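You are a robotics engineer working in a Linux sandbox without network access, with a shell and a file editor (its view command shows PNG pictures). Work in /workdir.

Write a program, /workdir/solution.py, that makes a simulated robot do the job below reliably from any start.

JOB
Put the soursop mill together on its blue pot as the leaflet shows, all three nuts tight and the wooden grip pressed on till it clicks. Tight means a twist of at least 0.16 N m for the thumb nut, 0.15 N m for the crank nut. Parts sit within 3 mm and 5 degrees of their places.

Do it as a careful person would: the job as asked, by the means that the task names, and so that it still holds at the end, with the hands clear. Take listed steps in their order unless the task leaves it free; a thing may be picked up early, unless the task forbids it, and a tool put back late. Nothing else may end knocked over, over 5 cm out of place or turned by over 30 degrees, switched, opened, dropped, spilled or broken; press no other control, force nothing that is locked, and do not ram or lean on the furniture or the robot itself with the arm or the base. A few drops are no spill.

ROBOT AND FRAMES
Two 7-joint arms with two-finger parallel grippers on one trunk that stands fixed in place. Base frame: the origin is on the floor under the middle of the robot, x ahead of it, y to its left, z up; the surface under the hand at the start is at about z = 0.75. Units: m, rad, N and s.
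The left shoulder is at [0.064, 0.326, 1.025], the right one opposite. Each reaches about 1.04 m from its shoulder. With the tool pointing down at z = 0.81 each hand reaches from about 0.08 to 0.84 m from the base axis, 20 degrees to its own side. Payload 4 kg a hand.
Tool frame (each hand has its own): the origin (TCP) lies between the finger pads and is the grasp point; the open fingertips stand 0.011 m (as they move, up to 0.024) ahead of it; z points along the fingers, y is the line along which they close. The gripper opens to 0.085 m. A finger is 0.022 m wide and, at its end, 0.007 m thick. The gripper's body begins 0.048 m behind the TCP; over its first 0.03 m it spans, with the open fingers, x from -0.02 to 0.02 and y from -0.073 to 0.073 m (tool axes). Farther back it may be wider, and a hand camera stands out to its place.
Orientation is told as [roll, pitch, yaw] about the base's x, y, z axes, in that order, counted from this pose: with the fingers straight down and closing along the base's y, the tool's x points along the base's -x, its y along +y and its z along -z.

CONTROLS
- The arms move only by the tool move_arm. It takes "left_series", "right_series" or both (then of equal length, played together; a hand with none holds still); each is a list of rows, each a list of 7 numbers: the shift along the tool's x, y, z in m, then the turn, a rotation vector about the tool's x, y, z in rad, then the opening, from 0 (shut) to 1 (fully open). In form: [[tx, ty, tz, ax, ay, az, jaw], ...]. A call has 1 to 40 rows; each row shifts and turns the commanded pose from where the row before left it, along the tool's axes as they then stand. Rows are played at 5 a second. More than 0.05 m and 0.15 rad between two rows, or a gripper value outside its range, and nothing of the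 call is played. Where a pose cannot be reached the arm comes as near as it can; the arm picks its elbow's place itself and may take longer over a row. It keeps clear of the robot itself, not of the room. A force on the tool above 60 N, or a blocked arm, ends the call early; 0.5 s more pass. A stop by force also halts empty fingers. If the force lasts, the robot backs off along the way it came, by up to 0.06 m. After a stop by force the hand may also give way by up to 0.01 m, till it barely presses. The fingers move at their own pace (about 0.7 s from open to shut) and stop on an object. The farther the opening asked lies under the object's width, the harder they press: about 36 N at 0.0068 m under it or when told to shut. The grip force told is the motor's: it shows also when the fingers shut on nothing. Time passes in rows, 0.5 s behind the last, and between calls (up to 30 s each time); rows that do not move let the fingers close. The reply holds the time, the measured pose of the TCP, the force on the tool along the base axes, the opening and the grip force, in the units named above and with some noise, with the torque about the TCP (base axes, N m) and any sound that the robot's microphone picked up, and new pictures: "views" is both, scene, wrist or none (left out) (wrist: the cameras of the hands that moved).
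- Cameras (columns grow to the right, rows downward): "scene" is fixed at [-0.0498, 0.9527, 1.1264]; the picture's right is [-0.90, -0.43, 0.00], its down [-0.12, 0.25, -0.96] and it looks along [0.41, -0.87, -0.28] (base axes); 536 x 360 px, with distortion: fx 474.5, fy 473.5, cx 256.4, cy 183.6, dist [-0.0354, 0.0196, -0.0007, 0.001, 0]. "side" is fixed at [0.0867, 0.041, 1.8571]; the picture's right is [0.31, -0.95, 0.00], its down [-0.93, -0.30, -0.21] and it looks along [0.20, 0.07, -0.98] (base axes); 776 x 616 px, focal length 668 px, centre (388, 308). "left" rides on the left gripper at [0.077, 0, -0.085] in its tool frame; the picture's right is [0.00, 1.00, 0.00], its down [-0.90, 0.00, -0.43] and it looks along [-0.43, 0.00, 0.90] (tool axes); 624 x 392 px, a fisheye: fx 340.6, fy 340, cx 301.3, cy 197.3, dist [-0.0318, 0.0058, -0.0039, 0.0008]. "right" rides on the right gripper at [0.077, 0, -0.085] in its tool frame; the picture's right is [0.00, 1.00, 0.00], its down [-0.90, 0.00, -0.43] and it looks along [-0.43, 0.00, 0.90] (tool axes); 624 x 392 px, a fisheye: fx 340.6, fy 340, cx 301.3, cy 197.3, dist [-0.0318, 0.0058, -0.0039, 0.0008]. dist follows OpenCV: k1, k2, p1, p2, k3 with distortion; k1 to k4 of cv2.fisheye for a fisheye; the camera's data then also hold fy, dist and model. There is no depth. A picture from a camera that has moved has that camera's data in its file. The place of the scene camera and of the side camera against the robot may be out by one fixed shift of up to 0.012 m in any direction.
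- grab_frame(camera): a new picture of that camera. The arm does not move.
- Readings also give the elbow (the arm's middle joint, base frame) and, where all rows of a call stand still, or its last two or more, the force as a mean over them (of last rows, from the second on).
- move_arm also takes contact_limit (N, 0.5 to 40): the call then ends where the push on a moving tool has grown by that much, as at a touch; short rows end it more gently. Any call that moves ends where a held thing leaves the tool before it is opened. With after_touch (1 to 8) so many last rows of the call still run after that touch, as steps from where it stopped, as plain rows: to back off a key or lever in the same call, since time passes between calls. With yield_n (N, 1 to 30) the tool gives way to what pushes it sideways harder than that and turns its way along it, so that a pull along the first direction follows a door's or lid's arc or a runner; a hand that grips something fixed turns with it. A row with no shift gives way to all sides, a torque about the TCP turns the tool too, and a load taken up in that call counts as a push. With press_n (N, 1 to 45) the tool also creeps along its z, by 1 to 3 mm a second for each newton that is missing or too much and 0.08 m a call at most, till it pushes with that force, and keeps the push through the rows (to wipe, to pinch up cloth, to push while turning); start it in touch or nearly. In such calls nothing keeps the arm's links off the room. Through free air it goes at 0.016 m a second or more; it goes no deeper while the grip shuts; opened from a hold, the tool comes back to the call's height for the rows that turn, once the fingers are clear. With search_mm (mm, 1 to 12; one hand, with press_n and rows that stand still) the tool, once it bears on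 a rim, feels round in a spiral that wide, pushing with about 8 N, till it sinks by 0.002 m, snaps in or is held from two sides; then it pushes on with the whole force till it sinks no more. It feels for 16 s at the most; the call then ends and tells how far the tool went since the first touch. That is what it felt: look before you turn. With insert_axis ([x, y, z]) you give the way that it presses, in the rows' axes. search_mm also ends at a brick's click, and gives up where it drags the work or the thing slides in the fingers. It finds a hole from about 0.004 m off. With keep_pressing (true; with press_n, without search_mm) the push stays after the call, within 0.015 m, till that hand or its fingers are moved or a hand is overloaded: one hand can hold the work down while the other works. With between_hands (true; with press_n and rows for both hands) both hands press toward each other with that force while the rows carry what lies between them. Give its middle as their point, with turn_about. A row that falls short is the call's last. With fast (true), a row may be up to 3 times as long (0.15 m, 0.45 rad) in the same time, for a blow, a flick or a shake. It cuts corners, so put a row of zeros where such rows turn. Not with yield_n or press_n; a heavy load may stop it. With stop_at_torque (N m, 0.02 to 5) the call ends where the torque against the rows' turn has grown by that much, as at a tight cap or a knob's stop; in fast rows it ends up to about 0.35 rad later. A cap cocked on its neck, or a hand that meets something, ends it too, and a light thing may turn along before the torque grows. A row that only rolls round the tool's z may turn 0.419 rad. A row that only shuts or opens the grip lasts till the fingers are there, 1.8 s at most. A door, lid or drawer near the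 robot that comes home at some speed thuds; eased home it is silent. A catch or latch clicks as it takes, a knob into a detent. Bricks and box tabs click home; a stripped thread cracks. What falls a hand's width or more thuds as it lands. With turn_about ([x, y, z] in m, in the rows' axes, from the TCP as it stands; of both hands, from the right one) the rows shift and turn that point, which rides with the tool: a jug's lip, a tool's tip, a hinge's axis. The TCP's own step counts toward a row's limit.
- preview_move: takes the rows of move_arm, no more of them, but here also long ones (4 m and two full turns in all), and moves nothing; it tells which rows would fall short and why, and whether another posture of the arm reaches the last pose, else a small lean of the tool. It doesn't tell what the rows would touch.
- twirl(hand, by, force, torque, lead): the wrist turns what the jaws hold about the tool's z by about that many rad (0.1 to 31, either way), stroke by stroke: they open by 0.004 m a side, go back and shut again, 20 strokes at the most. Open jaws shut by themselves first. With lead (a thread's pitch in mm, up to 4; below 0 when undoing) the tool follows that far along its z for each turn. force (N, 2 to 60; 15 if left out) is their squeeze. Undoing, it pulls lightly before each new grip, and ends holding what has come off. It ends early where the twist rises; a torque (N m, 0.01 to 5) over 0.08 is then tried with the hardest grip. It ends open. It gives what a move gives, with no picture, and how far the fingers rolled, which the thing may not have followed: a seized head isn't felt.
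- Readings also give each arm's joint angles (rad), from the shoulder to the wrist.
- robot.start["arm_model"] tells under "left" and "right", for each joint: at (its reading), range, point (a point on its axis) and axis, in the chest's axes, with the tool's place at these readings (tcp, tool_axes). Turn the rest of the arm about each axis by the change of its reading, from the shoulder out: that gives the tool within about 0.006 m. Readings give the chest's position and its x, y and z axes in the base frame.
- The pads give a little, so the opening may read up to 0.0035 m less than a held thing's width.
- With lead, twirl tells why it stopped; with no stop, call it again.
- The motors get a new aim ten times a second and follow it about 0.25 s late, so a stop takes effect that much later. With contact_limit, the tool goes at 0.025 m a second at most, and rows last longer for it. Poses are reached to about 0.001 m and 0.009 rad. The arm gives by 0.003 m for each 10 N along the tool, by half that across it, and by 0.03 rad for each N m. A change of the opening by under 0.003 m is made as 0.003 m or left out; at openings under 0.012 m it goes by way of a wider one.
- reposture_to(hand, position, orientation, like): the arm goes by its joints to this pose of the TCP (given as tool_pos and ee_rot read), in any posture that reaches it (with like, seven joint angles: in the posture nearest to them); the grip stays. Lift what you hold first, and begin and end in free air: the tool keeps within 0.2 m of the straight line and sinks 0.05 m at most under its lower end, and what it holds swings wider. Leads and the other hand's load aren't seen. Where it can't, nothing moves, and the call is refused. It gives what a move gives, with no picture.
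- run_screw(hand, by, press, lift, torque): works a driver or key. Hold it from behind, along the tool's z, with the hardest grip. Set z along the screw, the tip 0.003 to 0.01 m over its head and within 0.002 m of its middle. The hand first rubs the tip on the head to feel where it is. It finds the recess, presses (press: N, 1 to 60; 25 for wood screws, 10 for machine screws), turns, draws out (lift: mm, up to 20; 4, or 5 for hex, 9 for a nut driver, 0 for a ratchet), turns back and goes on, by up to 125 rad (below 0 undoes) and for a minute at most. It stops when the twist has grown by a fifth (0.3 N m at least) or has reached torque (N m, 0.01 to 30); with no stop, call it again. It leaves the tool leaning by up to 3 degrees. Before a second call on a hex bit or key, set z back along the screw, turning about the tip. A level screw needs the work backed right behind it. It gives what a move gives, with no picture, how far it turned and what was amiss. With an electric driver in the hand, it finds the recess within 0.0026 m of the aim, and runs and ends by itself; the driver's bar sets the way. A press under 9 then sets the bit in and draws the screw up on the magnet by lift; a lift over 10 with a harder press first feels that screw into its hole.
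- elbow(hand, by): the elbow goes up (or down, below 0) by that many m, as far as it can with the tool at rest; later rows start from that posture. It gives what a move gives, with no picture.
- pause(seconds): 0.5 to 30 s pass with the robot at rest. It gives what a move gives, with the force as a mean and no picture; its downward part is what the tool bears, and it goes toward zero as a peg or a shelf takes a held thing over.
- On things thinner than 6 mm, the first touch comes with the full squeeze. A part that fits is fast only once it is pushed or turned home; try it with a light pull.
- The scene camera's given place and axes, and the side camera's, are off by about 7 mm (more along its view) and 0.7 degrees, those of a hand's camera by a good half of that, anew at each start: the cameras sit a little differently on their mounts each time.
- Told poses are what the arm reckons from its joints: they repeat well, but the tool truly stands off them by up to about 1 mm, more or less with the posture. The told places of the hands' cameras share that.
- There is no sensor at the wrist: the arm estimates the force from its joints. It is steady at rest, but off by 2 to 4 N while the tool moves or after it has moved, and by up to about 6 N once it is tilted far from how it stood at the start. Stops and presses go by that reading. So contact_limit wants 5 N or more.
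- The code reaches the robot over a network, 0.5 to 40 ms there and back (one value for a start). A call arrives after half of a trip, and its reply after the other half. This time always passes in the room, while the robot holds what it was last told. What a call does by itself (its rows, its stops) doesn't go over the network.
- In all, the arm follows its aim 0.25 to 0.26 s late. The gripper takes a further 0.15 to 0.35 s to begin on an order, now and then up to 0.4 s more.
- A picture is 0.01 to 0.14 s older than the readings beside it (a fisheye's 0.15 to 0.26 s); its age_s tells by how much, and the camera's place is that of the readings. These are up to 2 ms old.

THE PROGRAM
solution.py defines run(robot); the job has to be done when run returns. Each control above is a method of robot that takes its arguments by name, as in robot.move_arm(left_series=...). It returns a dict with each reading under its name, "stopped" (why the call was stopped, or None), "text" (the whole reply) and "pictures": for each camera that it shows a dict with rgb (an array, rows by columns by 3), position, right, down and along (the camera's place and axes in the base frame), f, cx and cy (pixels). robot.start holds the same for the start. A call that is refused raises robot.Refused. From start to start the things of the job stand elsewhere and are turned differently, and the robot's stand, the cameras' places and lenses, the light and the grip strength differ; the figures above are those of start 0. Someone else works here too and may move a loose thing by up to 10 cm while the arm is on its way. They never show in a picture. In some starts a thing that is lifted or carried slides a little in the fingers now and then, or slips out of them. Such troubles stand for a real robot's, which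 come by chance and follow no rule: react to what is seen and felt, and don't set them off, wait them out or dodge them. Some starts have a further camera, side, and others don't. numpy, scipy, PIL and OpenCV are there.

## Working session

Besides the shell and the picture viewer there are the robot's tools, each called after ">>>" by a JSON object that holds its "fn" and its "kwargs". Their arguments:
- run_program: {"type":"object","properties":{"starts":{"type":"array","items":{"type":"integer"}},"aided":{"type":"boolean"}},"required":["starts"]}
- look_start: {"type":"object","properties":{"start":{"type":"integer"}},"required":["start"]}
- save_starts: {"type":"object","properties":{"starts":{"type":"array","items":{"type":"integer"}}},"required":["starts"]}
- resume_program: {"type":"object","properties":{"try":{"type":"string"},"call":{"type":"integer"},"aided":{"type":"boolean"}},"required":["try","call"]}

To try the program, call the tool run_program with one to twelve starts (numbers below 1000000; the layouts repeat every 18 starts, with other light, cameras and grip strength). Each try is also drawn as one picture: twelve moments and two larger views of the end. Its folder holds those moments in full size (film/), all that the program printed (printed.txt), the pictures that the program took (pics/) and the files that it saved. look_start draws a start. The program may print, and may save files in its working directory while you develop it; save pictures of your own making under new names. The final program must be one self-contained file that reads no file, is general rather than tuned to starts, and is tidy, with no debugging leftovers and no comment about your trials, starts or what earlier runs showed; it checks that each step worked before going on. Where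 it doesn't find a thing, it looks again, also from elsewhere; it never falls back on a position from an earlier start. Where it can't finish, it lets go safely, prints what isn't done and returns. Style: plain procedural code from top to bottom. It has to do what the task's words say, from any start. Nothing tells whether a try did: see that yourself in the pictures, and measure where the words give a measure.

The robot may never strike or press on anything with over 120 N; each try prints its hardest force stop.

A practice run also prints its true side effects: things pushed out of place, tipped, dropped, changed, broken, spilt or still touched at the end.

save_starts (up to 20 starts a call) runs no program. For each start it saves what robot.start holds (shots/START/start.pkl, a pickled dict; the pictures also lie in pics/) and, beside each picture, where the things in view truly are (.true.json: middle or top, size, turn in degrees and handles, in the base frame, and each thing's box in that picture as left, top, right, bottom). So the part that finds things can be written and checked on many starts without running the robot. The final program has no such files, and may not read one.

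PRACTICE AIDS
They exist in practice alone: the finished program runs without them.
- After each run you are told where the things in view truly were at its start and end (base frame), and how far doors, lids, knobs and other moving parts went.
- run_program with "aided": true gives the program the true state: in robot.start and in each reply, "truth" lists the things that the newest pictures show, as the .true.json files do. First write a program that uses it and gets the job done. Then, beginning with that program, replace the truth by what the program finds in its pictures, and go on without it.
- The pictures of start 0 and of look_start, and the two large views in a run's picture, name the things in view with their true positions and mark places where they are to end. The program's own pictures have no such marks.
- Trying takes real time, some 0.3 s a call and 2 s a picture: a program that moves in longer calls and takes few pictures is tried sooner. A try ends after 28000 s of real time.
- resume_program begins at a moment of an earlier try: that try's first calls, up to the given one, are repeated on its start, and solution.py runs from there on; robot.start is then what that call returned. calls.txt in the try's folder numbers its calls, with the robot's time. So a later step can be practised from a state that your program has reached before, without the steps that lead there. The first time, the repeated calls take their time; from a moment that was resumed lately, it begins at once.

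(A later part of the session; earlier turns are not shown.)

```bash
cd /workdir && cat src/a_head.py src/f_arm.py
```

```text
"""Assemble the soursop mill on its blue pot, in the order of the leaflet.

Parts are found with the hand cameras: colour and outline give a first guess, then the edges of a
3-D model are fitted to several views. A pose is a 4 x 4 matrix; units are m, rad, N and s.
"""
from itertools import product
from types import SimpleNamespace

import cv2
import numpy as np
from scipy import ndimage
from scipy.spatial import cKDTree
from scipy.spatial.transform import Rotation

MM = 0.001
TABLE = 0.750
BOARD = 0.758
RAILS = 0.768
UP = np.array([0.0, 0.0, 1.0])
HANDS = ("left", "right")
BOARDS = ("left board", "right board")

S = SimpleNamespace()  # the robot, its last readings and what is known of the room


class Trouble(Exception):
    """A step did not work."""


# ---------------------------------------------------------------- poses

def unit(v):
    v = np.asarray(v, float)
    return v / (np.linalg.norm(v, axis=-1, keepdims=True) + 1e-12)


def wrap(angle, period=2 * np.pi):
    return (angle + period / 2) % period - period / 2


def heading(angle):
    return np.array([np.cos(angle), np.sin(angle), 0.0])


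def azimuth(v):
    return np.arctan2(v[1], v[0])


def pose(position=(0, 0, 0), turn=(0, 0, 0)):
    """A pose from a position and a rotation vector or matrix."""
    T = np.eye(4)
    turn = np.array(turn, float)
    T[:3, :3] = turn if turn.ndim == 2 else cv2.Rodrigues(turn)[0]
    T[:3, 3] = position
    return T


def inv(T):
    return np.linalg.inv(T)


def apply(T, points):
    return np.asarray(points) @ T[:3, :3].T + T[:3, 3]


def turn_of(T):
    return Rotation.from_matrix(T[:3, :3]).as_rotvec()


def shifted(T, by):
    return pose(T[:3, 3] + by, T[:3, :3])


def turned(T, turn, about):
    """T turned about a point of the base frame."""
    return pose(about, turn) @ pose(-np.asarray(about)) @ T


def tilt(T):
    return np.arccos(np.clip(T[2, 2], -1, 1))


def levelled(T, to=0.0):
    """T with its z axis set upright, or to this tilt, by the shortest turn."""
    return turned(T, unit(np.cross(T[:3, 2], UP) + 1e-7 * T[:3, 0]) * (tilt(T) - to), T[:3, 3])


def spun(T, angle):
    """T turned about its own z axis."""
    return T @ pose(turn=UP * angle)


def gap(A, B):
    return np.linalg.norm(A[:3, 3] - B[:3, 3])


# ---------------------------------------------------------------- arms

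DOWN = pose(turn=(0, np.pi, 0))
OPEN = 0.085
WRIST = 0.3094
CAMERA_SLANT = 0.4448
CAMERA = pose([0.0769, 0, -0.0844], (0, -CAMERA_SLANT, 0)) @ pose(turn=UP * np.pi / 2)


def note(reply):
    S.now.update(reply)
    S.clicked |= any(sound in str(reply.get("heard")) for sound in ("snap", "click"))
    return reply


def reading(hand, name):
    return np.array(S.now[f"{hand}_{name}"], float)


def lose_aim(hand):
    """After a call that moves the hand by its own lights, its pose has to stand in for its aim."""
    S.aim[hand], S.samples[hand] = tool(hand), 0


def tool(hand):
    """The measured pose of the TCP."""
    turn = Rotation.from_euler("xyz", reading(hand, "ee_rot")).as_matrix()
    return pose(reading(hand, "tool_pos"), turn @ DOWN[:3, :3])


def down_at(position, yaw=np.pi):
    return pose(position, UP * yaw) @ DOWN


HOME = {"left": down_at([0.36, 0.5, 1.15]), "right": down_at([0.36, -0.36, 1.15])}
EASY = np.array([0.2, 0.0, 1.2])  # a part is easy to stand up when its top points here


def other(hand):
    return HANDS[hand == "left"]


def width_of(hand):
    return float(reading(hand, "grip_width"))


def reach_of_tips(width):
    """How far the fingertips stand ahead of the TCP at this opening."""
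    return np.sqrt(0.05715 ** 2 - (width / 2 - 0.0049) ** 2) - 0.0321


def forward(hand, joints):
    """The tool's pose, and a point and the direction of each joint's axis."""
    model = S.arms[hand]
    R, t = np.eye(3), np.zeros(3)
    points, axes = [], []
    for axis, point, change in zip(model["axis"], model["point"], joints - model["at"]):
        points.append(R @ point + t)
        axes.append(R @ axis)
        R = R @ cv2.Rodrigues(axis * change)[0]
        t = points[-1] - R @ point
    chest = np.array(S.now["chest position"])
    return pose(R @ model["tcp"] + t + chest, R @ model["tool_axes"].T), np.array(points) + chest, np.array(axes)


def solve_joints(hand, goal, joints, free=np.ones(7)):
    """The joint angles that reach the goal with the least change, or None."""
    for _ in range(20):
        T, points, axes = forward(hand, joints)
        error = np.r_[goal[:3, 3] - T[:3, 3], 0.3 * turn_of(goal @ inv(T))]
        if np.abs(error).max() < 2e-4:
            return joints
        J = np.c_[np.cross(axes, T[:3, 3] - points), 0.3 * axes].T * free
        step = J.T @ np.linalg.solve(J @ J.T + 2e-5 * np.eye(6), error)
        joints = joints + step * min(1.0, 0.6 / np.abs(step).max())
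    return None


def links(points):
    """Points along the arm, given those of its joints."""
    return np.vstack([np.linspace(points[1], points[3], 8), np.linspace(points[3], points[5], 6), points[6]])


def allowed(hand, joints, margin=0.08):
    """Within the joints' ranges, with the elbow high, and the links off the wall, the trunk and the resting arm."""
    low, high = S.arms[hand]["range"].T
    if joints is None or (joints < low + margin).any() or (joints > high - margin).any():
        return False
    points = forward(hand, joints)[1]
    return (points[3:, 1].min() > S.wall + 0.075 and points[3:6, 2].min() > TABLE + 0.15 and points[5, 0] > 0.15
            and np.linalg.norm(links(points)[:, None] - S.resting[other(hand)], axis=2).min() > 0.09 + margin)


def shoulder(hand):
    return S.arms[hand]["point"][1] + S.now["chest position"]


def in_reach(hand, T):
    return 0.25 < np.linalg.norm(apply(T, -UP * WRIST) - shoulder(hand)) < 0.7325


def posture(hand, goal):
    """(strain, joints) of an easy elbow-up posture for the goal, or None."""
    if not in_reach(hand, goal):
        return None
    wrist = apply(goal, -UP * WRIST) - shoulder(hand)
    best = None
    for swivel in (0.0, 0.5, -0.5, 1.0, -1.0):
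        if best and best[0] < abs(swivel) + 0.3:
            break
        seed = np.array([azimuth(wrist) * S.arms[hand]["axis"][0, 2], 0.6, swivel, 1.4, 0.0, 1.1, 0.0])
        seed[6] = -turn_of(inv(forward(hand, seed)[0]) @ goal)[2]
        found = solve_joints(hand, goal, seed, np.array([1, 1, 0, 1, 1, 1, 1]))
        if found is None:
            continue
        for joints in (wrap(found), wrap(found * [1, 1, 1, 1, 1, -1, 1] + [0, 0, 0, 0, np.pi, 0, np.pi])):
            strain = (abs(swivel) + 0.5 * abs(joints[4]) + 4 * max(0, 0.35 - abs(joints[5]))
                      + 2 * max(0, abs(joints[6]) - 2.4) + 2 * max(0, 0.45 - joints[3]))
            if allowed(hand, joints) and (best is None or strain < best[0]):
                best = (strain, joints)
    return best


def between(A, B, count):
    """Even steps from A (left out) to B."""
    turn = turn_of(B @ inv(A))
    return [shifted(turned(A, turn * s, A[:3, 3]), (B[:3, 3] - A[:3, 3]) * s) for s in np.arange(1, count + 1) / count]


def step_count(A, B, shift=0.04, turn=0.13):
    return int(max(1, np.ceil(gap(A, B) / shift), np.ceil(np.linalg.norm(turn_of(inv(A) @ B)) / turn)))


def follow(hand, joints, goal):
    """The joints at the end of a straight move to the goal, or None if the arm cannot keep to it."""
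    start = forward(hand, joints)[0]
    for T in between(start, goal, step_count(start, goal, 0.06, 0.3)):
        joints = solve_joints(hand, T, joints)
        if not allowed(hand, joints, 0.04):
            return None
    return joints


# ---------------------------------------------------------------- keeping clear

def hand_boxes(width):
    """Boxes (low corner, high corner) around the half of the hand with y > 0, in the tool's frame."""
    y, tip = width / 2 / MM, reach_of_tips(width) / MM
    return MM * np.array([
        [[-11, y, tip - 38], [11, y + 7.5, tip]],
        [[-11, y, tip - 38], [11, y + 14, tip - 10]],
        [[-19, y, tip - 55], [19, y + 28, tip - 32]],
        [[-20, y * 0.8, -70], [20, max(y + 33, 54), tip - 52]],
        [[-20, 0, -100], [20, 64 + y / 4.5, -48]],
        [[-44, 0, -320], [44, 44, -70]],
        [[55, 0, -125], [100, 20, -66]],
        [[0, 0, -180], [95, 50, -120]]])


def hand_points(width, count=2):
    """A lattice of points in each of the hand's boxes, on both of its sides."""
    shares = np.indices([count] * 3).reshape(3, -1).T / (count - 1)
    low, high = hand_boxes(width).transpose(1, 0, 2)[:, :, None]
    half = low + shares * (high - low)
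    return np.stack([half, half * [1, -1, 1]], 1)


def floor_under(points, margin=0.002):
    """The height of the table, or of a board that is taken as wider by the margin, under each point."""
    height = np.full(len(points), TABLE)
    for name in BOARDS:
        if name in S.places:
            height[(np.abs(apply(inv(S.places[name]), points)[:, :2]) < np.add([0.154, 0.134], margin)).all(1)] = BOARD
    return height


def obstacles(*left_out):
    """Points on all the things whose places are known."""
    clouds = [apply(T, PARTS[name].cloud) for name, T in S.places.items() if name not in left_out + BOARDS]
    return np.vstack(clouds + [np.zeros((1, 3))])


def distance_to_hand(T, width, points):
    local = apply(inv(T), points)
    local = local[(np.abs(local[:, :2]) < 0.15).all(1) & (local[:, 2] < 0.08)]
    local[:, 1] = np.abs(local[:, 1])
    boxes = hand_boxes(width)
    outside = np.maximum(np.maximum(boxes[:, None, 0] - local, local - boxes[:, None, 1]), 0)
    return np.sqrt((outside ** 2).sum(2).min(initial=0.05 ** 2))


def clearance(T, width, points):
    """The least distance from the hand at T to the points, the wall and the table."""
    outer = apply(T, hand_points(width).reshape(-1, 3))
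    return min(distance_to_hand(T, width, points), outer[:, 1].min() - S.wall, (outer[:, 2] - floor_under(outer)).min())


def way_is_clear(hand, poses, margin=0.012):
    """Whether the hand, with what it holds, keeps off everything at each of the poses."""
    points = np.r_[obstacles(), apply(tool(other(hand)), hand_points(width_of(other(hand)), 5).reshape(-1, 3))]
    for T in poses:
        if clearance(T, width_of(hand), points) < margin:
            return False
        if S.held[hand]:
            load = apply(T @ S.held[hand].pose, PARTS[S.held[hand].name].cloud)
            near = points[(np.abs(points - load.mean(0)) < np.ptp(load, axis=0) + 0.03).all(1)]
            if load[:, 2].min() < BOARD + margin or len(near) and cKDTree(near).query(load[::3])[0].min() < margin:
                return False
    return True


# ---------------------------------------------------------------- moving

def check_load(hand):
    """Make sure that what the hand has taken is still between its fingers."""
    load = S.held[hand]
    if load and (width_of(hand) < max(0.5 * load.width, 0.001) or "left the tool" in (S.now["stopped"] or "")):
        S.held[hand] = None
        raise Trouble(f"the {load.name} slipped out of the fingers")


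def play(hand, poses, **options):
    """Take the hand through the poses, one row each. Returns why it was stopped, or None."""
    for first in range(0, len(poses), 40):
        rows = []
        for T in poses[first:first + 40]:
            step = inv(S.aim[hand]) @ T
            rows.append([*map(float, step[:3, 3]), *map(float, turn_of(step)), float(S.opening[hand] / OPEN)])
            S.aim[hand] = T
        reply = note(S.robot.move_arm(**{hand + "_series": rows}, views="none", **options))
        if reply["stopped"] or "press_n" in options or "yield_n" in options:
            lose_aim(hand)
        check_load(hand)
        if reply["stopped"]:
            return reply["stopped"]
    return None


def move(hand, goal, step=0.04, **options):
    """A straight move, with a short last row, which the arm follows most exactly. Returns why it was stopped."""
    start = S.aim[hand]
    count, fine = step_count(start, goal, step), step_count(start, goal, 0.004, 0.04)
    poses = between(start, goal, count)
    if fine > 2 * count:
        poses.insert(-1, between(start, goal, fine)[-2])
    return play(hand, poses, **options)


def rest(seconds=0.5):
    note(S.robot.pause(seconds=seconds))


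def glide(hand, goal, step=0.04):
    """A straight move through free air, ending at rest. The readings refine the aim, which is not told."""
    stopped = move(hand, goal, step)
    if stopped:
        raise Trouble(f"the {hand} hand met something: {stopped}")
    rest()
    S.samples[hand] = min(S.samples[hand] + 1, 4)
    S.aim[hand] = between(goal, tool(hand), S.samples[hand])[0]
    if gap(goal, tool(hand)) > 0.005:
        S.aim[hand] = tool(hand)
        raise Trouble(f"the {hand} hand fell short of {goal[:3, 3].round(3)}")


def set_opening(hand, width):
    """Open or shut the fingers; returns the width that they come to."""
    S.opening[hand] = float(np.clip(width, 0, OPEN))
    play(hand, [S.aim[hand]] * 3)
    return width_of(hand)


def prepare(hand, width):
    """Set the opening of the empty hand, after rising as far as the fingers need for that."""
    here, points = tool(hand), obstacles()
    rise = next((up for up in (0, 0.02, 0.04, 0.07) if clearance(shifted(here, UP * up), width, points) > 0.012), 0.1)
    if rise:
        glide(hand, shifted(S.aim[hand], UP * rise))
    set_opening(hand, width)


def swing(hand, goal, first, last, splits=2):
    """Go to the goal by the joints, from the first posture to the last; in halves where the arm refuses the whole."""
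    angles = Rotation.from_matrix(goal[:3, :3] @ DOWN[:3, :3]).as_euler("xyz")
    try:
        reply = note(S.robot.reposture_to(hand=hand, position=goal[:3, 3].tolist(), orientation=angles.tolist(),
                                          like=last.tolist()))
    except S.robot.Refused:
        middle = (first + last) / 2
        return (splits > 0 and swing(hand, forward(hand, middle)[0], first, middle, splits - 1)
                and swing(hand, goal, middle, last, splits - 1))
    lose_aim(hand)
    check_load(hand)
    if reply["stopped"]:
        raise Trouble(f"the {hand} arm met something: {reply['stopped']}")
    return True


def joint_way(first, last):
    return np.linspace(first, last, int(np.abs(last - first).max() / 0.06) + 3)[1:-1]


def travel(hand, goal):
    """Go to the goal in an easy posture, rising on the way as far as is needed; False if there is no clear way."""
    start, here = tool(hand), reading(hand, "joint angles")
    last = posture(hand, goal)
    if last is None:
        return False
    straight = follow(hand, here, goal) if step_count(start, goal) < 15 or gap(start, goal) < 0.1 else None
    if (straight is not None and np.abs(straight - last[1]).max() < 0.5
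            and way_is_clear(hand, between(start, goal, 2 * step_count(start, goal))[:-1])):
        glide(hand, goal)
        return True
    for height in min(start[2, 3], goal[2, 3]) + np.array([0, 0.03, 0.06, 0.1, 0.14, 0.19, 0.25]):
        raised, over = (shifted(T, UP * max(0, height - T[2, 3])) for T in (start, goal))
        first, second = follow(hand, here, raised), follow(hand, last[1], over)
        if gap(start, raised) < MM:
            first = here
        if first is None or second is None:
            continue
        if not way_is_clear(hand, [forward(hand, joints)[0] for joints in joint_way(first, second)] + between(goal, over, 4)):
            continue
        if gap(start, raised) > MM:
            glide(hand, raised)
        if swing(hand, over, first, second):
            glide(hand, goal) if gap(goal, over) > MM else rest()
            return True
        start, here = tool(hand), reading(hand, "joint angles")
    return False


def detour(hand, goal):
    """Swing to some posture, found by trial, from which the way to the goal is clear; False if there is none."""
    here, last = reading(hand, "joint angles"), posture(hand, goal)
    for spread in np.linspace(0.05, 0.6, 400 if last else 0):
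        via = here + (last[1] - here) * S.chance.uniform(0, 1, 7) + S.chance.normal(0, spread, 7)
        way = np.r_[joint_way(here, via), joint_way(via, last[1])]
        if (all(allowed(hand, joints, 0.02) for joints in [via, *way[len(way) // 4::3]])
                and way_is_clear(hand, (forward(hand, joints)[0] for joints in way[:-3]), 0.008)
                and swing(hand, forward(hand, via)[0], here, via)):
            return True
        here = reading(hand, "joint angles")
    return False


def go(hand, goal):
    """Travel to the goal, by a detour or by way of the hand's resting place if need be."""
    if not (travel(hand, goal) or detour(hand, goal) and travel(hand, goal)
            or (travel(hand, HOME[hand]) or detour(hand, HOME[hand])) and travel(hand, goal)):
        raise Trouble(f"no clear way for the {hand} hand to {goal[:3, 3].round(3)}")


def park(hand):
    if gap(tool(hand), HOME[hand]) > 0.02:
        go(hand, HOME[hand])


def begin(robot):
    S.robot, S.now = robot, dict(robot.start)
    S.arms = {hand: {key: np.array(value, float) for key, value in robot.start["arm_model"][hand].items()}
              for hand in HANDS}
    S.aim = {hand: tool(hand) for hand in HANDS}
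    S.samples = {hand: 0 for hand in HANDS}
    S.opening = {hand: OPEN for hand in HANDS}
    S.held = {hand: None for hand in HANDS}
    S.mount = {hand: np.eye(4) for hand in HANDS}
    S.places, S.mounted, S.fast, S.wrong, S.wall = {}, [], [], [], -0.49
    S.before, S.troubled, S.clicked = None, False, False
    S.searches, S.chance = dict.fromkeys(SEATS, 0), np.random.default_rng(0)
    S.resting = {hand: np.zeros((1, 3)) for hand in HANDS}
    S.resting = {hand: links(forward(hand, posture(hand, HOME[hand])[1])[1]) for hand in HANDS}
```

```bash
cd /workdir && cat src/g_look.py src/h_find.py
```

```text
# ---------------------------------------------------------------- looking

def mask_fingers(view, width):
    """Mark the pixels that the hand's own fingers hide."""
    for points in hand_points(width, 3)[:5].reshape(10, -1, 3):
        pixels = np.round(project(view, apply(view.tool, points))).astype(np.int32)
        cv2.fillConvexPoly(view.usable, cv2.convexHull(pixels), 0)
    view.usable[view.rgb.max(2) == 0] = 0
    view.usable = cv2.erode(view.usable, np.ones((5, 5), np.uint8), borderValue=0)


def without(view, things):
    """The view without the pixels that show these (name, pose)s."""
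    covered = np.zeros_like(view.usable)
    for name, T in things:
        part = PARTS[name]
        front = ((apply(inv(T), view.pose[:3, 3]) - part.triangles[:, 0]) * part.normals).sum(1) > 0
        for triangle in np.round(project(view, apply(T, part.triangles[front]))).astype(np.int32):
            cv2.fillConvexPoly(covered, triangle, 1)
    return SimpleNamespace(**{**vars(view), "usable": view.usable * (1 - cv2.dilate(covered, np.ones((5, 5))))})


def over_pot(point):
    return np.hypot(*(point - S.places["pot"][:3, 3])[:2]) < 0.07


def painted_out(views, *kept):
    """The views without the known things, save those named, and the mill if one of them lies in it."""
    if any(name in S.places and over_pot(middle_of(name)) for name in kept):
        kept += ("pot", *S.mounted)
    return [without(view, [thing for thing in S.places.items() if thing[0] not in kept + BOARDS]) for view in views]


def look(hand):
    """A view through the camera of the hand, which has to be at rest."""
    view = make_view(S.robot.grab_frame(camera=hand)["pictures"][hand], tool(hand), S.mount[hand])
    mask_fingers(view, width_of(hand))
    return view


def aimed_at(target, yaw, slant, distance):
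    """The tool pose at which the camera looks at the target, at this slant from the vertical."""
    T = down_at((0, 0, 0), yaw) @ pose(turn=(0, CAMERA_SLANT - slant, 0))
    camera = T @ CAMERA
    return shifted(T, target - camera[:3, 2] * distance - camera[:3, 3])


def look_at(hand, target, viewpoints, distance):
    """Views of the target from as near each (yaw, slant) as the arm and the room allow."""
    changes = sorted(((a, b, c) for a in (0, 0.35, -0.35, 0.7, -0.7) for b in (0, 0.2, -0.2, 0.4, -0.4)
                      for c in (0, 0.025, 0.05, 0.09)), key=lambda x: abs(x[0]) + 1.5 * abs(x[1]) + 9 * x[2])
    views = []
    for yaw, slant in viewpoints:
        for turn, lean, farther in changes:
            T = aimed_at(target, yaw + turn, slant + lean, distance + farther)
            if way_is_clear(hand, [T], 0.015) and travel(hand, T):
                views.append(look(hand))
                break
    return views


def circle(hand, target, distance):
    """Views from three sides with the hand upright over the target, so that the camera's errors cancel."""
    park(other(hand))
    if S.opening[hand] < 0.07:
        prepare(hand, OPEN)
    yaws = np.pi + np.array([-1.5, 0, 1.5]) * np.sign(tool(hand)[1, 0] or 1) * -1
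    return look_at(hand, target, [(yaw, CAMERA_SLANT) for yaw in yaws], distance)


def survey(hand, again=0):
    """Views of the hand's half of the table from above; each time again, from other places."""
    park(other(hand))
    side, views = 1 if hand == "left" else -1, []
    for x, y in ((0.36, 0.36), (0.58, 0.36), (0.58, 0.18), (0.56, 0.0), (0.36, 0.12)):
        target = [x, 0.05 + side * y, TABLE] + heading(2.4 * again) * [0.02, 0.06, 0] * (again > 0)
        if travel(hand, aimed_at(target, np.pi, 0.15, 0.39)):
            views.append(look(hand))
    return views


def calibrate(hand, overviews):
    """Measure how the camera sits on the hand, by the pot's rim; returns whether the views agree."""
    park(other(hand))
    tour = np.radians([(90, 5), (90, 40), (180, 30), (270, 40), (270, 5)])
    views = look_at(hand, apply(S.places["pot"], UP * 0.068), tour, 0.2)
    S.places["pot"], S.mount[hand] = fit_mount(hand, S.places["pot"], views)
    for view in overviews:
        view.pose = view.tool @ CAMERA @ S.mount[hand]
    agreeing = [view for view in overviews if match("rim", S.places["pot"], [view], spread=3) > 0.3]
    S.places["pot"], S.mount[hand] = fit_mount(hand, S.places["pot"], views + agreeing)
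    for view in overviews:
        view.pose = view.tool @ CAMERA @ S.mount[hand]
    return len(views) >= 3 and min(match("rim", S.places["pot"], [view]) for view in views) > 0.35


# ---------------------------------------------------------------- how a part lies

WAYS = {  # degrees: the tilts at which a part rests on a flat top, others at which it may be found, and its spins
    "left board": ([0], [], range(-32, 33, 4)), "right board": ([0], [], range(-32, 33, 4)),
    "leaflet": ([0], [], range(-24, 25, 2)), "hopper": ([0], [8, 16], range(0, 180, 6)),
    "sieve": ([0], [10, 20], [0]), "rotor": ([0], [15, 30, 45, 105], range(0, 180, 15)),
    "spring": ([0, 90], [], [0]), "bush": ([0, 90], [15, 30, 45, 65], [0]), "bar": ([0], [6, 25], range(0, 180, 5)),
    "first thumb nut": ([0, 180], [25, 45, 65, 90, 135], [0]), "second thumb nut": ([0, 180], [25, 45, 65, 90, 135], [0]),
    "crank": ([0, 90], [18, 36, 165], range(0, 360, 12)), "crank nut": ([0], [25, 45, 65, 90, 140, 170], [0, 30]),
    "grip": ([0, 85], [68, 102], [0]),
}


def lying_poses(name, lean):
    """Poses in which the part may lie on the plane z = 0 at this tilt, with its middle over the origin."""
    part, poses = PARTS[name], []
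    for way in np.linspace(0, 2 * np.pi, max(1, round(24 * np.sin(lean))), endpoint=False):
        for spin in np.radians(WAYS[name][2]):
            T = pose(turn=heading(way) * lean) @ pose(turn=UP * spin)
            height = apply(T, part.cloud)[:, 2]
            if name != "crank" or np.ptp(height) < 0.045:
                poses.append(shifted(T, -apply(T, part.middle) * [1, 1, 0] - UP * min(0, height.min())))
    return poses


def edge_field(view, blur):
    """The view's edge directions, spread over the pixels near them."""
    field = cv2.GaussianBlur(view.edges * view.usable[..., None], (0, 0), blur)
    return field / (np.hypot(field[..., :1], field[..., 1:]) + np.float32(0.5 / blur + 0.1))


def doubled(normals):
    """Directions in a picture with their angles doubled, as its edges are told."""
    x, y = normals.T
    return np.c_[x ** 2 - y ** 2, 2 * x * y]


def best_shifted(part, poses, views, step, reach, heights, keep):
    """The few of the poses that suit the views best, each shifted to where it suits them best."""
    side = np.arange(-round(reach / step), round(reach / step) + 1) * step
    shifts = np.stack(np.meshgrid(side, side, heights), -1).reshape(-1, 3)
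    middle = apply(poses[0], part.middle)
    fields = [edge_field(view, max(0.8, 0.8 * step * view.focal[0] / np.linalg.norm(middle - view.pose[:3, 3])))
              for view in views]
    moves = [project(view, middle + shifts) - project(view, middle) for view in views]
    found = []
    for T in poses:
        scores = []
        for view, field, move in zip(views, fields, moves):
            index, weights = contour(part, T, view, 48)
            pixels, n = pixels_and_normals(view, apply(T, part.points[index]), part.tangents[index] @ T[:3, :3].T)
            wanted = doubled(n) * (weights / (weights.sum() + 0.1))[:, None]
            scores.append(sample(field, pixels + move[:, None]).reshape(len(move), -1) @ wanted.ravel())
        scores = np.sqrt(np.maximum(scores, 0) + 0.05).sum(0)
        found.append((scores.max(), shifted(T, shifts[scores.argmax()])))
    return [T for _, T in sorted(found, key=lambda x: -x[0])[:keep]]


def misfit(name, T):
    """How far the part at T would float over all that could bear it, or be sunk in the table or a board."""
    points = apply(T, PARTS[name].cloud)
    height = (points[:, 2] - floor_under(points, -0.003)).min()
    if height < 0.003:
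        return -height
    return min(height, cKDTree(points).query(obstacles(name), distance_upper_bound=0.02)[0].min())


def along_coils(T, view):
    """How well the edges that the view shows on the spring run round its axis (-1 to 1)."""
    points = apply(T, PARTS["spring"].cloud)
    pixels, n = pixels_and_normals(view, points, unit(np.cross(T[:3, 2], points - T[:3, 3])))
    return (sample(edge_field(view, 1.0), pixels) * doubled(n)).sum(1).mean()


def merit(name, T, views):
    """How well the pose suits every one of the views, and what the part lies on."""
    scores = [match(name, T, [view]) for view in views]
    coils = min(along_coils(T, view) for view in views) - 0.15 if name == "spring" else 0
    return (match(name, T, views) + np.mean(np.sqrt(scores)) ** 2) / 2 + coils - 15 * max(0, misfit(name, T) - 0.003)


def scan(name, views, point, reach):
    """(merit, pose) of the part's likeliest pose with its middle near the point, at or a little over a level."""
    part, (resting, leaning, _) = PARTS["coils" if name == "spring" else name], WAYS[name]
    levels = TABLE + np.array([0.05, 0.056, 0.1155, 0.1215]) if over_pot(point) else np.array([TABLE, BOARD, RAILS])
    heights = np.arange(0, 0.075, 0.008) if over_pot(point) else np.arange(0, 0.013, 0.004)
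    step = float(np.clip(part.radius / 12, 0.0015, 0.008))
    spread = max(1.5, 1.2 * step * max(view.focal[0] / np.linalg.norm(point - view.pose[:3, 3]) for view in views))

    def fitted(poses, tipping, bonus=0.0):
        slack = [0.01, 0.01, 0.0003 + tipping / 30, tipping, tipping, 0.3]
        poses = [fit(name, T, views, slack, np.geomspace(spread, 1, 7)) for T in poses]
        return max(((merit(name, T, views) + bonus, T) for T in poses), key=lambda x: x[0])

    found = []
    for lean in resting + leaning:
        poses = [shifted(T, [point[0], point[1], levels[0]]) for T in lying_poses(name, np.radians(lean))]
        if lean in leaning:
            found.append(fitted(best_shifted(part, poses, views, step, reach, heights, 3), 0.3))
        for level in levels if lean in resting else ():
            found.append(fitted(best_shifted(part, poses, views, step, reach, [level - levels[0]], 2), 0.002, 0.05))
    best = max(found, key=lambda x: x[0])
    if leaning:
        middle, tips = apply(best[1], part.middle), np.radians(np.arange(-18, 19, 6))
        poses = [turned(best[1], best[1][:3, :3] @ [a, b, 0], middle) for a in tips for b in tips]
        found.append(fitted(best_shifted(part, poses, views, step / 2, 2.5 * step, step * np.arange(-2.5, 2.6, 0.5), 4), 0.3))
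    return max(found, key=lambda x: x[0])


def recognise(name, views, point, reach):
    """As scan, but of less merit where the other kind of brass part suits the views better."""
    score, T = scan(name, views, point, reach)
    rival = {"bush": "first thumb nut", "first thumb nut": "bush", "second thumb nut": "bush"}.get(name)
    if rival and score > 0.3 and rival not in S.mounted and (name == "bush" or rival not in S.places):
        score -= 2 * max(0, scan(rival, views, apply(T, PARTS[name].middle), 0.005)[0] - score)
    if name == "hopper":
        T = fit(name, best_spin("ears", T, views, [(PARTS[name], T)], 90), views, [0.001, 0.001, 0.0003, 0.002, 0.002, 0.05])
    if name in ("spring", "bush") and T[:3, 2] @ (EASY - T[:3, 3]) < 0:
        T = T @ pose(2 * PARTS[name].middle, (0, np.pi, 0))
    if len(WAYS[name][2]) == 1:
        T = spun(T, azimuth(T[2, :2]))
    return score, T


# ---------------------------------------------------------------- where the parts are

CELL = 0.002
GRID = np.stack(np.meshgrid(np.arange(0.2, 0.92, CELL), np.arange(-0.8, 0.7, CELL), indexing="ij"), -1)


def cells_at(z):
    return np.dstack([GRID, np.full(GRID.shape[:2], z)])


def ramp(value, low, high):
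    return np.clip((value - low) / (high - low), 0, 1)


def tones(rgb):
    """Logarithms of red over green, of green over blue, and of brightness."""
    r, g, b = np.log(rgb + 8).transpose(2, 0, 1)
    return np.dstack([r - g, g - b, np.maximum(np.maximum(r, g), b)])


def likeness(view, look_of):
    """For each pixel, how much it has this look (0 to 1). Colours are judged against the table's wood."""
    tone = tones(view.smooth)
    pixels = project(view, cells_at(TABLE)[65:300:4, 150:690:4])
    table = sample(tone, pixels[in_sight(view, pixels)])
    warm = table[(table[:, 0] > 0.12) & (table[:, 0] < 0.45)]
    red, yellow, light = (tone - (np.median(warm, axis=0) if len(warm) > 20 else [0.24, 0.32, 5.0])).transpose(2, 0, 1)
    grey = ramp(-red, 0.04, 0.14) * ramp(-yellow, 0.0, 0.12)
    slope = np.sqrt(sum(cv2.Sobel(tone, cv2.CV_32F, *order, scale=1 / 8) ** 2 for order in ((1, 0), (0, 1))) @ np.ones(3, np.float32))
    shade = cv2.medianBlur(np.uint8(np.clip(light * 80 + 150, 0, 255)), 31) / 80 - 150 / 80 - light
    alone = ramp(-cv2.blur(grey, (41, 41)), -0.55, -0.3)
    return {"busy": ramp(slope, 0.015, 0.06),
            "metal": ramp(slope, 0.015, 0.06) * cv2.dilate(grey, np.ones((3, 3))),
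            "pale": grey * ramp(light, -0.3, -0.05) * ramp(red, -0.5, -0.35),
            "dark": grey * ramp(-light, 0.2, 0.6),
            "steel": grey * np.maximum(ramp(shade, 0.0, 0.3), alone) * ramp(cv2.blur(slope, (3, 3)), 0.02, 0.08),
            "navy": ramp(-yellow, 0.2, 0.4) * ramp(-light, 0.1, 0.5),
            "blue": ramp(-yellow, 0.45, 0.6) * ramp(-red, 0.35, 0.5),
            "red": ramp(red, 0.4, 0.7),
            "brown": ramp(red - 0.3 * yellow, 0.04, 0.12) * ramp(-red, -0.45, -0.3),
            "brass": ramp(yellow - 1.5 * red, 0.12, 0.35) * ramp(yellow, -0.15, 0.05)}[look_of]


def seen_from_above(views, images, z):
    """The mean of the images, redrawn on the level plane at height z, and how well each cell of it is seen."""
    total, weight = 0, 0
    for view, image in zip(views, images):
        pixels, rays = project(view, cells_at(z)), cells_at(z) - view.pose[:3, 3]
        good = in_sight(view, pixels) * ramp(-unit(rays)[..., 2], 0.5, 0.85)
        total, weight = total + sample(image, pixels) * good, weight + good
    return (total / (weight + 1e-6)).astype(np.float32), np.minimum(weight * 3, 1).astype(np.float32)


def off_board_edges(z):
    cells = cells_at(z).reshape(-1, 3)
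    return (floor_under(cells, -0.006) == floor_under(cells, 0.008)).reshape(GRID.shape[:2])


def find_table(views):
    """The cells of the table's top before the leaflet. The wall stands at its right edge."""
    busy, seen = seen_from_above(views, [likeness(view, "busy") for view in views], TABLE)
    x, y = GRID[..., 0], GRID[..., 1]
    middle = S.places["right board"][:2, 3]
    edges = []
    for axis, span in enumerate((np.abs(y - middle[1] - 0.35) < 0.5, np.abs(x - middle[0] - 0.05) < 0.2)):
        weight = seen * span * off_board_edges(TABLE)
        line, share = GRID[..., axis].mean(1 - axis), (busy * weight).sum(1 - axis) / (weight.sum(1 - axis) + 10)
        edges.append(max(line[(share > 0.6) & (line < middle[axis] - 0.13)], default=middle[axis] - 0.2))
    S.wall = edges[1] - 0.008
    return ((x > edges[0] + 0.004) & (y > edges[1] + 0.004) & (y < edges[1] + 1.23)
            & (apply(inv(S.places["leaflet"]), cells_at(TABLE))[..., 0] < -0.105))


def contrast(value, seen, outline):
    """For each cell, by how much the value is greater inside an outline laid on it than just around that."""
    means = []
    for kernel in (outline <= 0, (outline > 0) & (outline < 0.012)):
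        total, weight = (cv2.filter2D(image, -1, kernel / kernel.sum(), borderType=0) for image in (value * seen, seen))
        means.append(total / (0.5 + 0.5 * weight))
    return cv2.GaussianBlur(means[0] - 0.7 * means[1], (0, 0), 1)


SIGNS = {  # a thing's look, the height at which that shows, and where: half sides of an oblong, radii from and to around it
    "pot": ("navy", 0.818, 0, 0, 0.073, 0.081), "leaflet": ("pale", TABLE, 0.012, 0.21, 0, 0),
    "left board": ("pale", BOARD, 0.154, 0.134, 0, 0), "right board": ("pale", BOARD, 0.154, 0.134, 0, 0),
    "hopper": ("metal", 0.8235, 0, 0, 0.075, 0.085), "sieve": ("metal", 0.761, 0, 0, 0, 0.046),
    "rotor": ("red", 0.768, 0, 0, 0, 0.045), "bar": ("blue", 0.772, 0.1, 0.012, 0, 0),
    "grip": ("brown", 0.771, 0, 0, 0, 0.016), "crank nut": ("dark", 0.769, 0, 0, 0, 0.013),
    "bush": ("brass", 0.763, 0, 0, 0, 0.011), "first thumb nut": ("brass", 0.769, 0, 0, 0, 0.012),
    "second thumb nut": ("brass", 0.769, 0, 0, 0, 0.012), "spring": ("steel", 0.767, 0, 0, 0, 0.009),
    "crank": ("metal", 0.768, 0.028, 0, 0, 0.017),
}


def likely_spots(name, views, where):
    """(likelihood, pose on the table)s, the likeliest first, at which the views show something with the thing's look."""
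    look_of, z, a, b, inner, outer = SIGNS[name]
    value, seen = seen_from_above(views, [likeness(view, look_of) for view in views], z)
    if look_of == "metal":
        seen *= off_board_edges(z)
    if look_of in ("metal", "steel"):
        big = obstacles(name, *(set(PARTS) - {"pot", "hopper", "rotor", "bar"}))
        seen *= (cKDTree(big[:, :2]).query(GRID, distance_upper_bound=0.008)[0] > 1) * ndimage.binary_erosion(where, iterations=4)
    size = np.hypot(a, b) + outer
    x, y = (np.indices([2 * round(size / CELL) + 15] * 2) - round(size / CELL) - 7) * CELL
    yaws = np.radians([spin for spin in WAYS[name][2] if spin < 180] if a else [0])
    away = [np.hypot(np.maximum(abs(x * c + y * s) - a, 0), np.maximum(abs(y * c - x * s) - b, 0)) for c, s, _ in map(heading, yaws)]
    scores = np.array([contrast(value, seen, np.maximum(inner - d, d - outer)) for d in away]) * where
    score = scores.max(0)
    least = max(0.25 if name == "bar" else 0.02, 0.5 * score.max())
    peaks = (score == ndimage.maximum_filter(score, int(max(size, 0.02) / CELL) | 1)) & (score > least)
    return [(score[i, j] / score.max(), pose([*GRID[i, j], TABLE], UP * yaws[scores[:, i, j].argmax()]))
            for i, j in sorted(np.argwhere(peaks), key=lambda ij: -score[tuple(ij)])]


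def best_views(views, point, count=3):
    """The views that show the point best."""
    def quality(view):
        ring = point + 0.02 * np.array([heading(a) for a in range(6)] + [np.zeros(3)])
        return in_sight(view, project(view, ring)).mean() / np.linalg.norm(point - view.pose[:3, 3]) ** 2

    return [view for view in sorted(views, key=quality, reverse=True)[:count] if quality(view) > 0]


def middle_of(name):
    return apply(S.places[name], PARTS[name].middle)


def take_stock(views, wanted=None, afresh=False):
    """Find each loose part, the wanted one first, that is not known or no longer where it was."""
    loose = sorted((name for name in SIGNS if name in SEATS and name not in S.mounted), key=lambda name: name != wanted)
    for name in loose:
        if name in S.places and (afresh and PARTS[name].radius < 0.045
                                 or match(name, S.places[name], best_views(views, middle_of(name)), spread=2) < 0.3):
            del S.places[name]
    for name in (name for name in loose if name not in S.places):
        unexplained, best = painted_out(views), 0.0
        for likely, spot in likely_spots(name, unexplained, S.table)[:5]:
            point = apply(spot, UP * (SIGNS[name][1] - TABLE))
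            own_side = (point[1] > S.places["pot"][1, 3]) == (SEATS[name][0] == "left")
            near, bonus = best_views(unexplained, point), 0.5 * likely * (name != "bush") + 0.35 * own_side
            if near and best < bonus + 0.55 and not any(n == name and np.hypot(*(point - p)[:2]) < 0.02 for n, p in S.wrong):
                score, T = recognise(name, near, point, 0.008 + 0.4 * min(PARTS[name].radius, 0.05))
                if score > 0.25 and score + bonus > best:
                    best, S.places[name] = score + bonus, T


def find_fittings(views):
    """Find the boards, the leaflet and the table's edges; returns whether they were seen."""
    x, y = (GRID - S.places["pot"][:2, 3]).transpose(2, 0, 1)
    for name, where in zip((*BOARDS, "leaflet"), (y > 0.15, y < -0.15, (x > 0.09) & (np.abs(y) < 0.25))):
        spots = likely_spots(name, views, where & (x < 0.1 + 0.3 * (name == "leaflet")))
        if not spots:
            return False
        S.places[name] = spots[0][1] @ pose([0.085, 0, 0]) if name == "leaflet" else fit(
            name, spots[0][1], views, [0.01, 0.01, 1e-4, 1e-4, 1e-4, 0.1], (6, 5, 4, 3, 2, 1.5, 1))
    S.places["stands"] = S.places["right board"]
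    S.table = find_table(painted_out(views))
    return all(match(name, S.places[name], best_views(views, middle_of(name))) > 0.2 for name in BOARDS)


def look_round():
    """Find the pot, set the cameras right by it, and find everything else."""
    for again in range(3):
        overviews = {hand: survey(hand, again) for hand in HANDS}
        views = overviews["left"] + overviews["right"]
        spots = likely_spots("pot", views, (np.abs(GRID - [0.53, 0.03]) < [0.25, 0.35]).all(2))
        if spots:
            S.places["pot"] = spots[0][1]
            if all(calibrate(hand, overviews[hand]) for hand in HANDS[::-1]) and find_fittings(views):
                take_stock(views)
                return True
    raise Trouble("the pot and the boards were not made out")


def locate(hand, name):
    """Measure from close by how a loose part and its neighbours lie; search the table and the mill if it is not there."""
    for again in range(4):
        if name in S.places:
            point, distance = middle_of(name), 0.14 + 0.9 * PARTS[name].radius
            views = circle(hand, point, distance)
            if len(views) < 2:
                views += circle(other(hand), point, distance)
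            score, T = recognise(name, painted_out(views, name), point, 0.05 if over_pot(point) else 0.012) if views else (0, None)
            if score > 0.33:
                S.places[name] = T
                for near in neighbours(name, 0.05):
                    if match(near, S.places[near], painted_out(views, near)) < 0.4:
                        score, T = recognise(near, painted_out(views, near), middle_of(near), 0.008)
                        S.places[near] = T if score > 0.4 else S.places[near]
                return
            del S.places[name]
            S.wrong.append((name, point))
        S.searches[name] += 1
        if S.searches[name] > 7:
            break
        take_stock(survey(other(hand), again) + survey(hand, again), name, again > 0)
        if PARTS[name].radius > 0.035 and (name not in S.places or again == 2):
            level = UP * (0.1155 if name in ("bar", "crank") else 0.055)
            S.places[name] = pose(apply(S.places["pot"], level) - PARTS[name].middle * [1, 1, 0])
    S.wrong.clear()
    raise Trouble(f"the {name} was not found")


def neighbours(name, within):
    """The loose parts that lie within this distance of a part, the nearest first."""
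    own = cKDTree(apply(S.places[name], PARTS[name].cloud))
    distance = {near: own.query(apply(T, PARTS[near].cloud))[0].min() for near, T in S.places.items()
                if near in SEATS and near not in S.mounted and near != name}
    return [near for near in sorted(distance, key=distance.get) if distance[near] < within]
```

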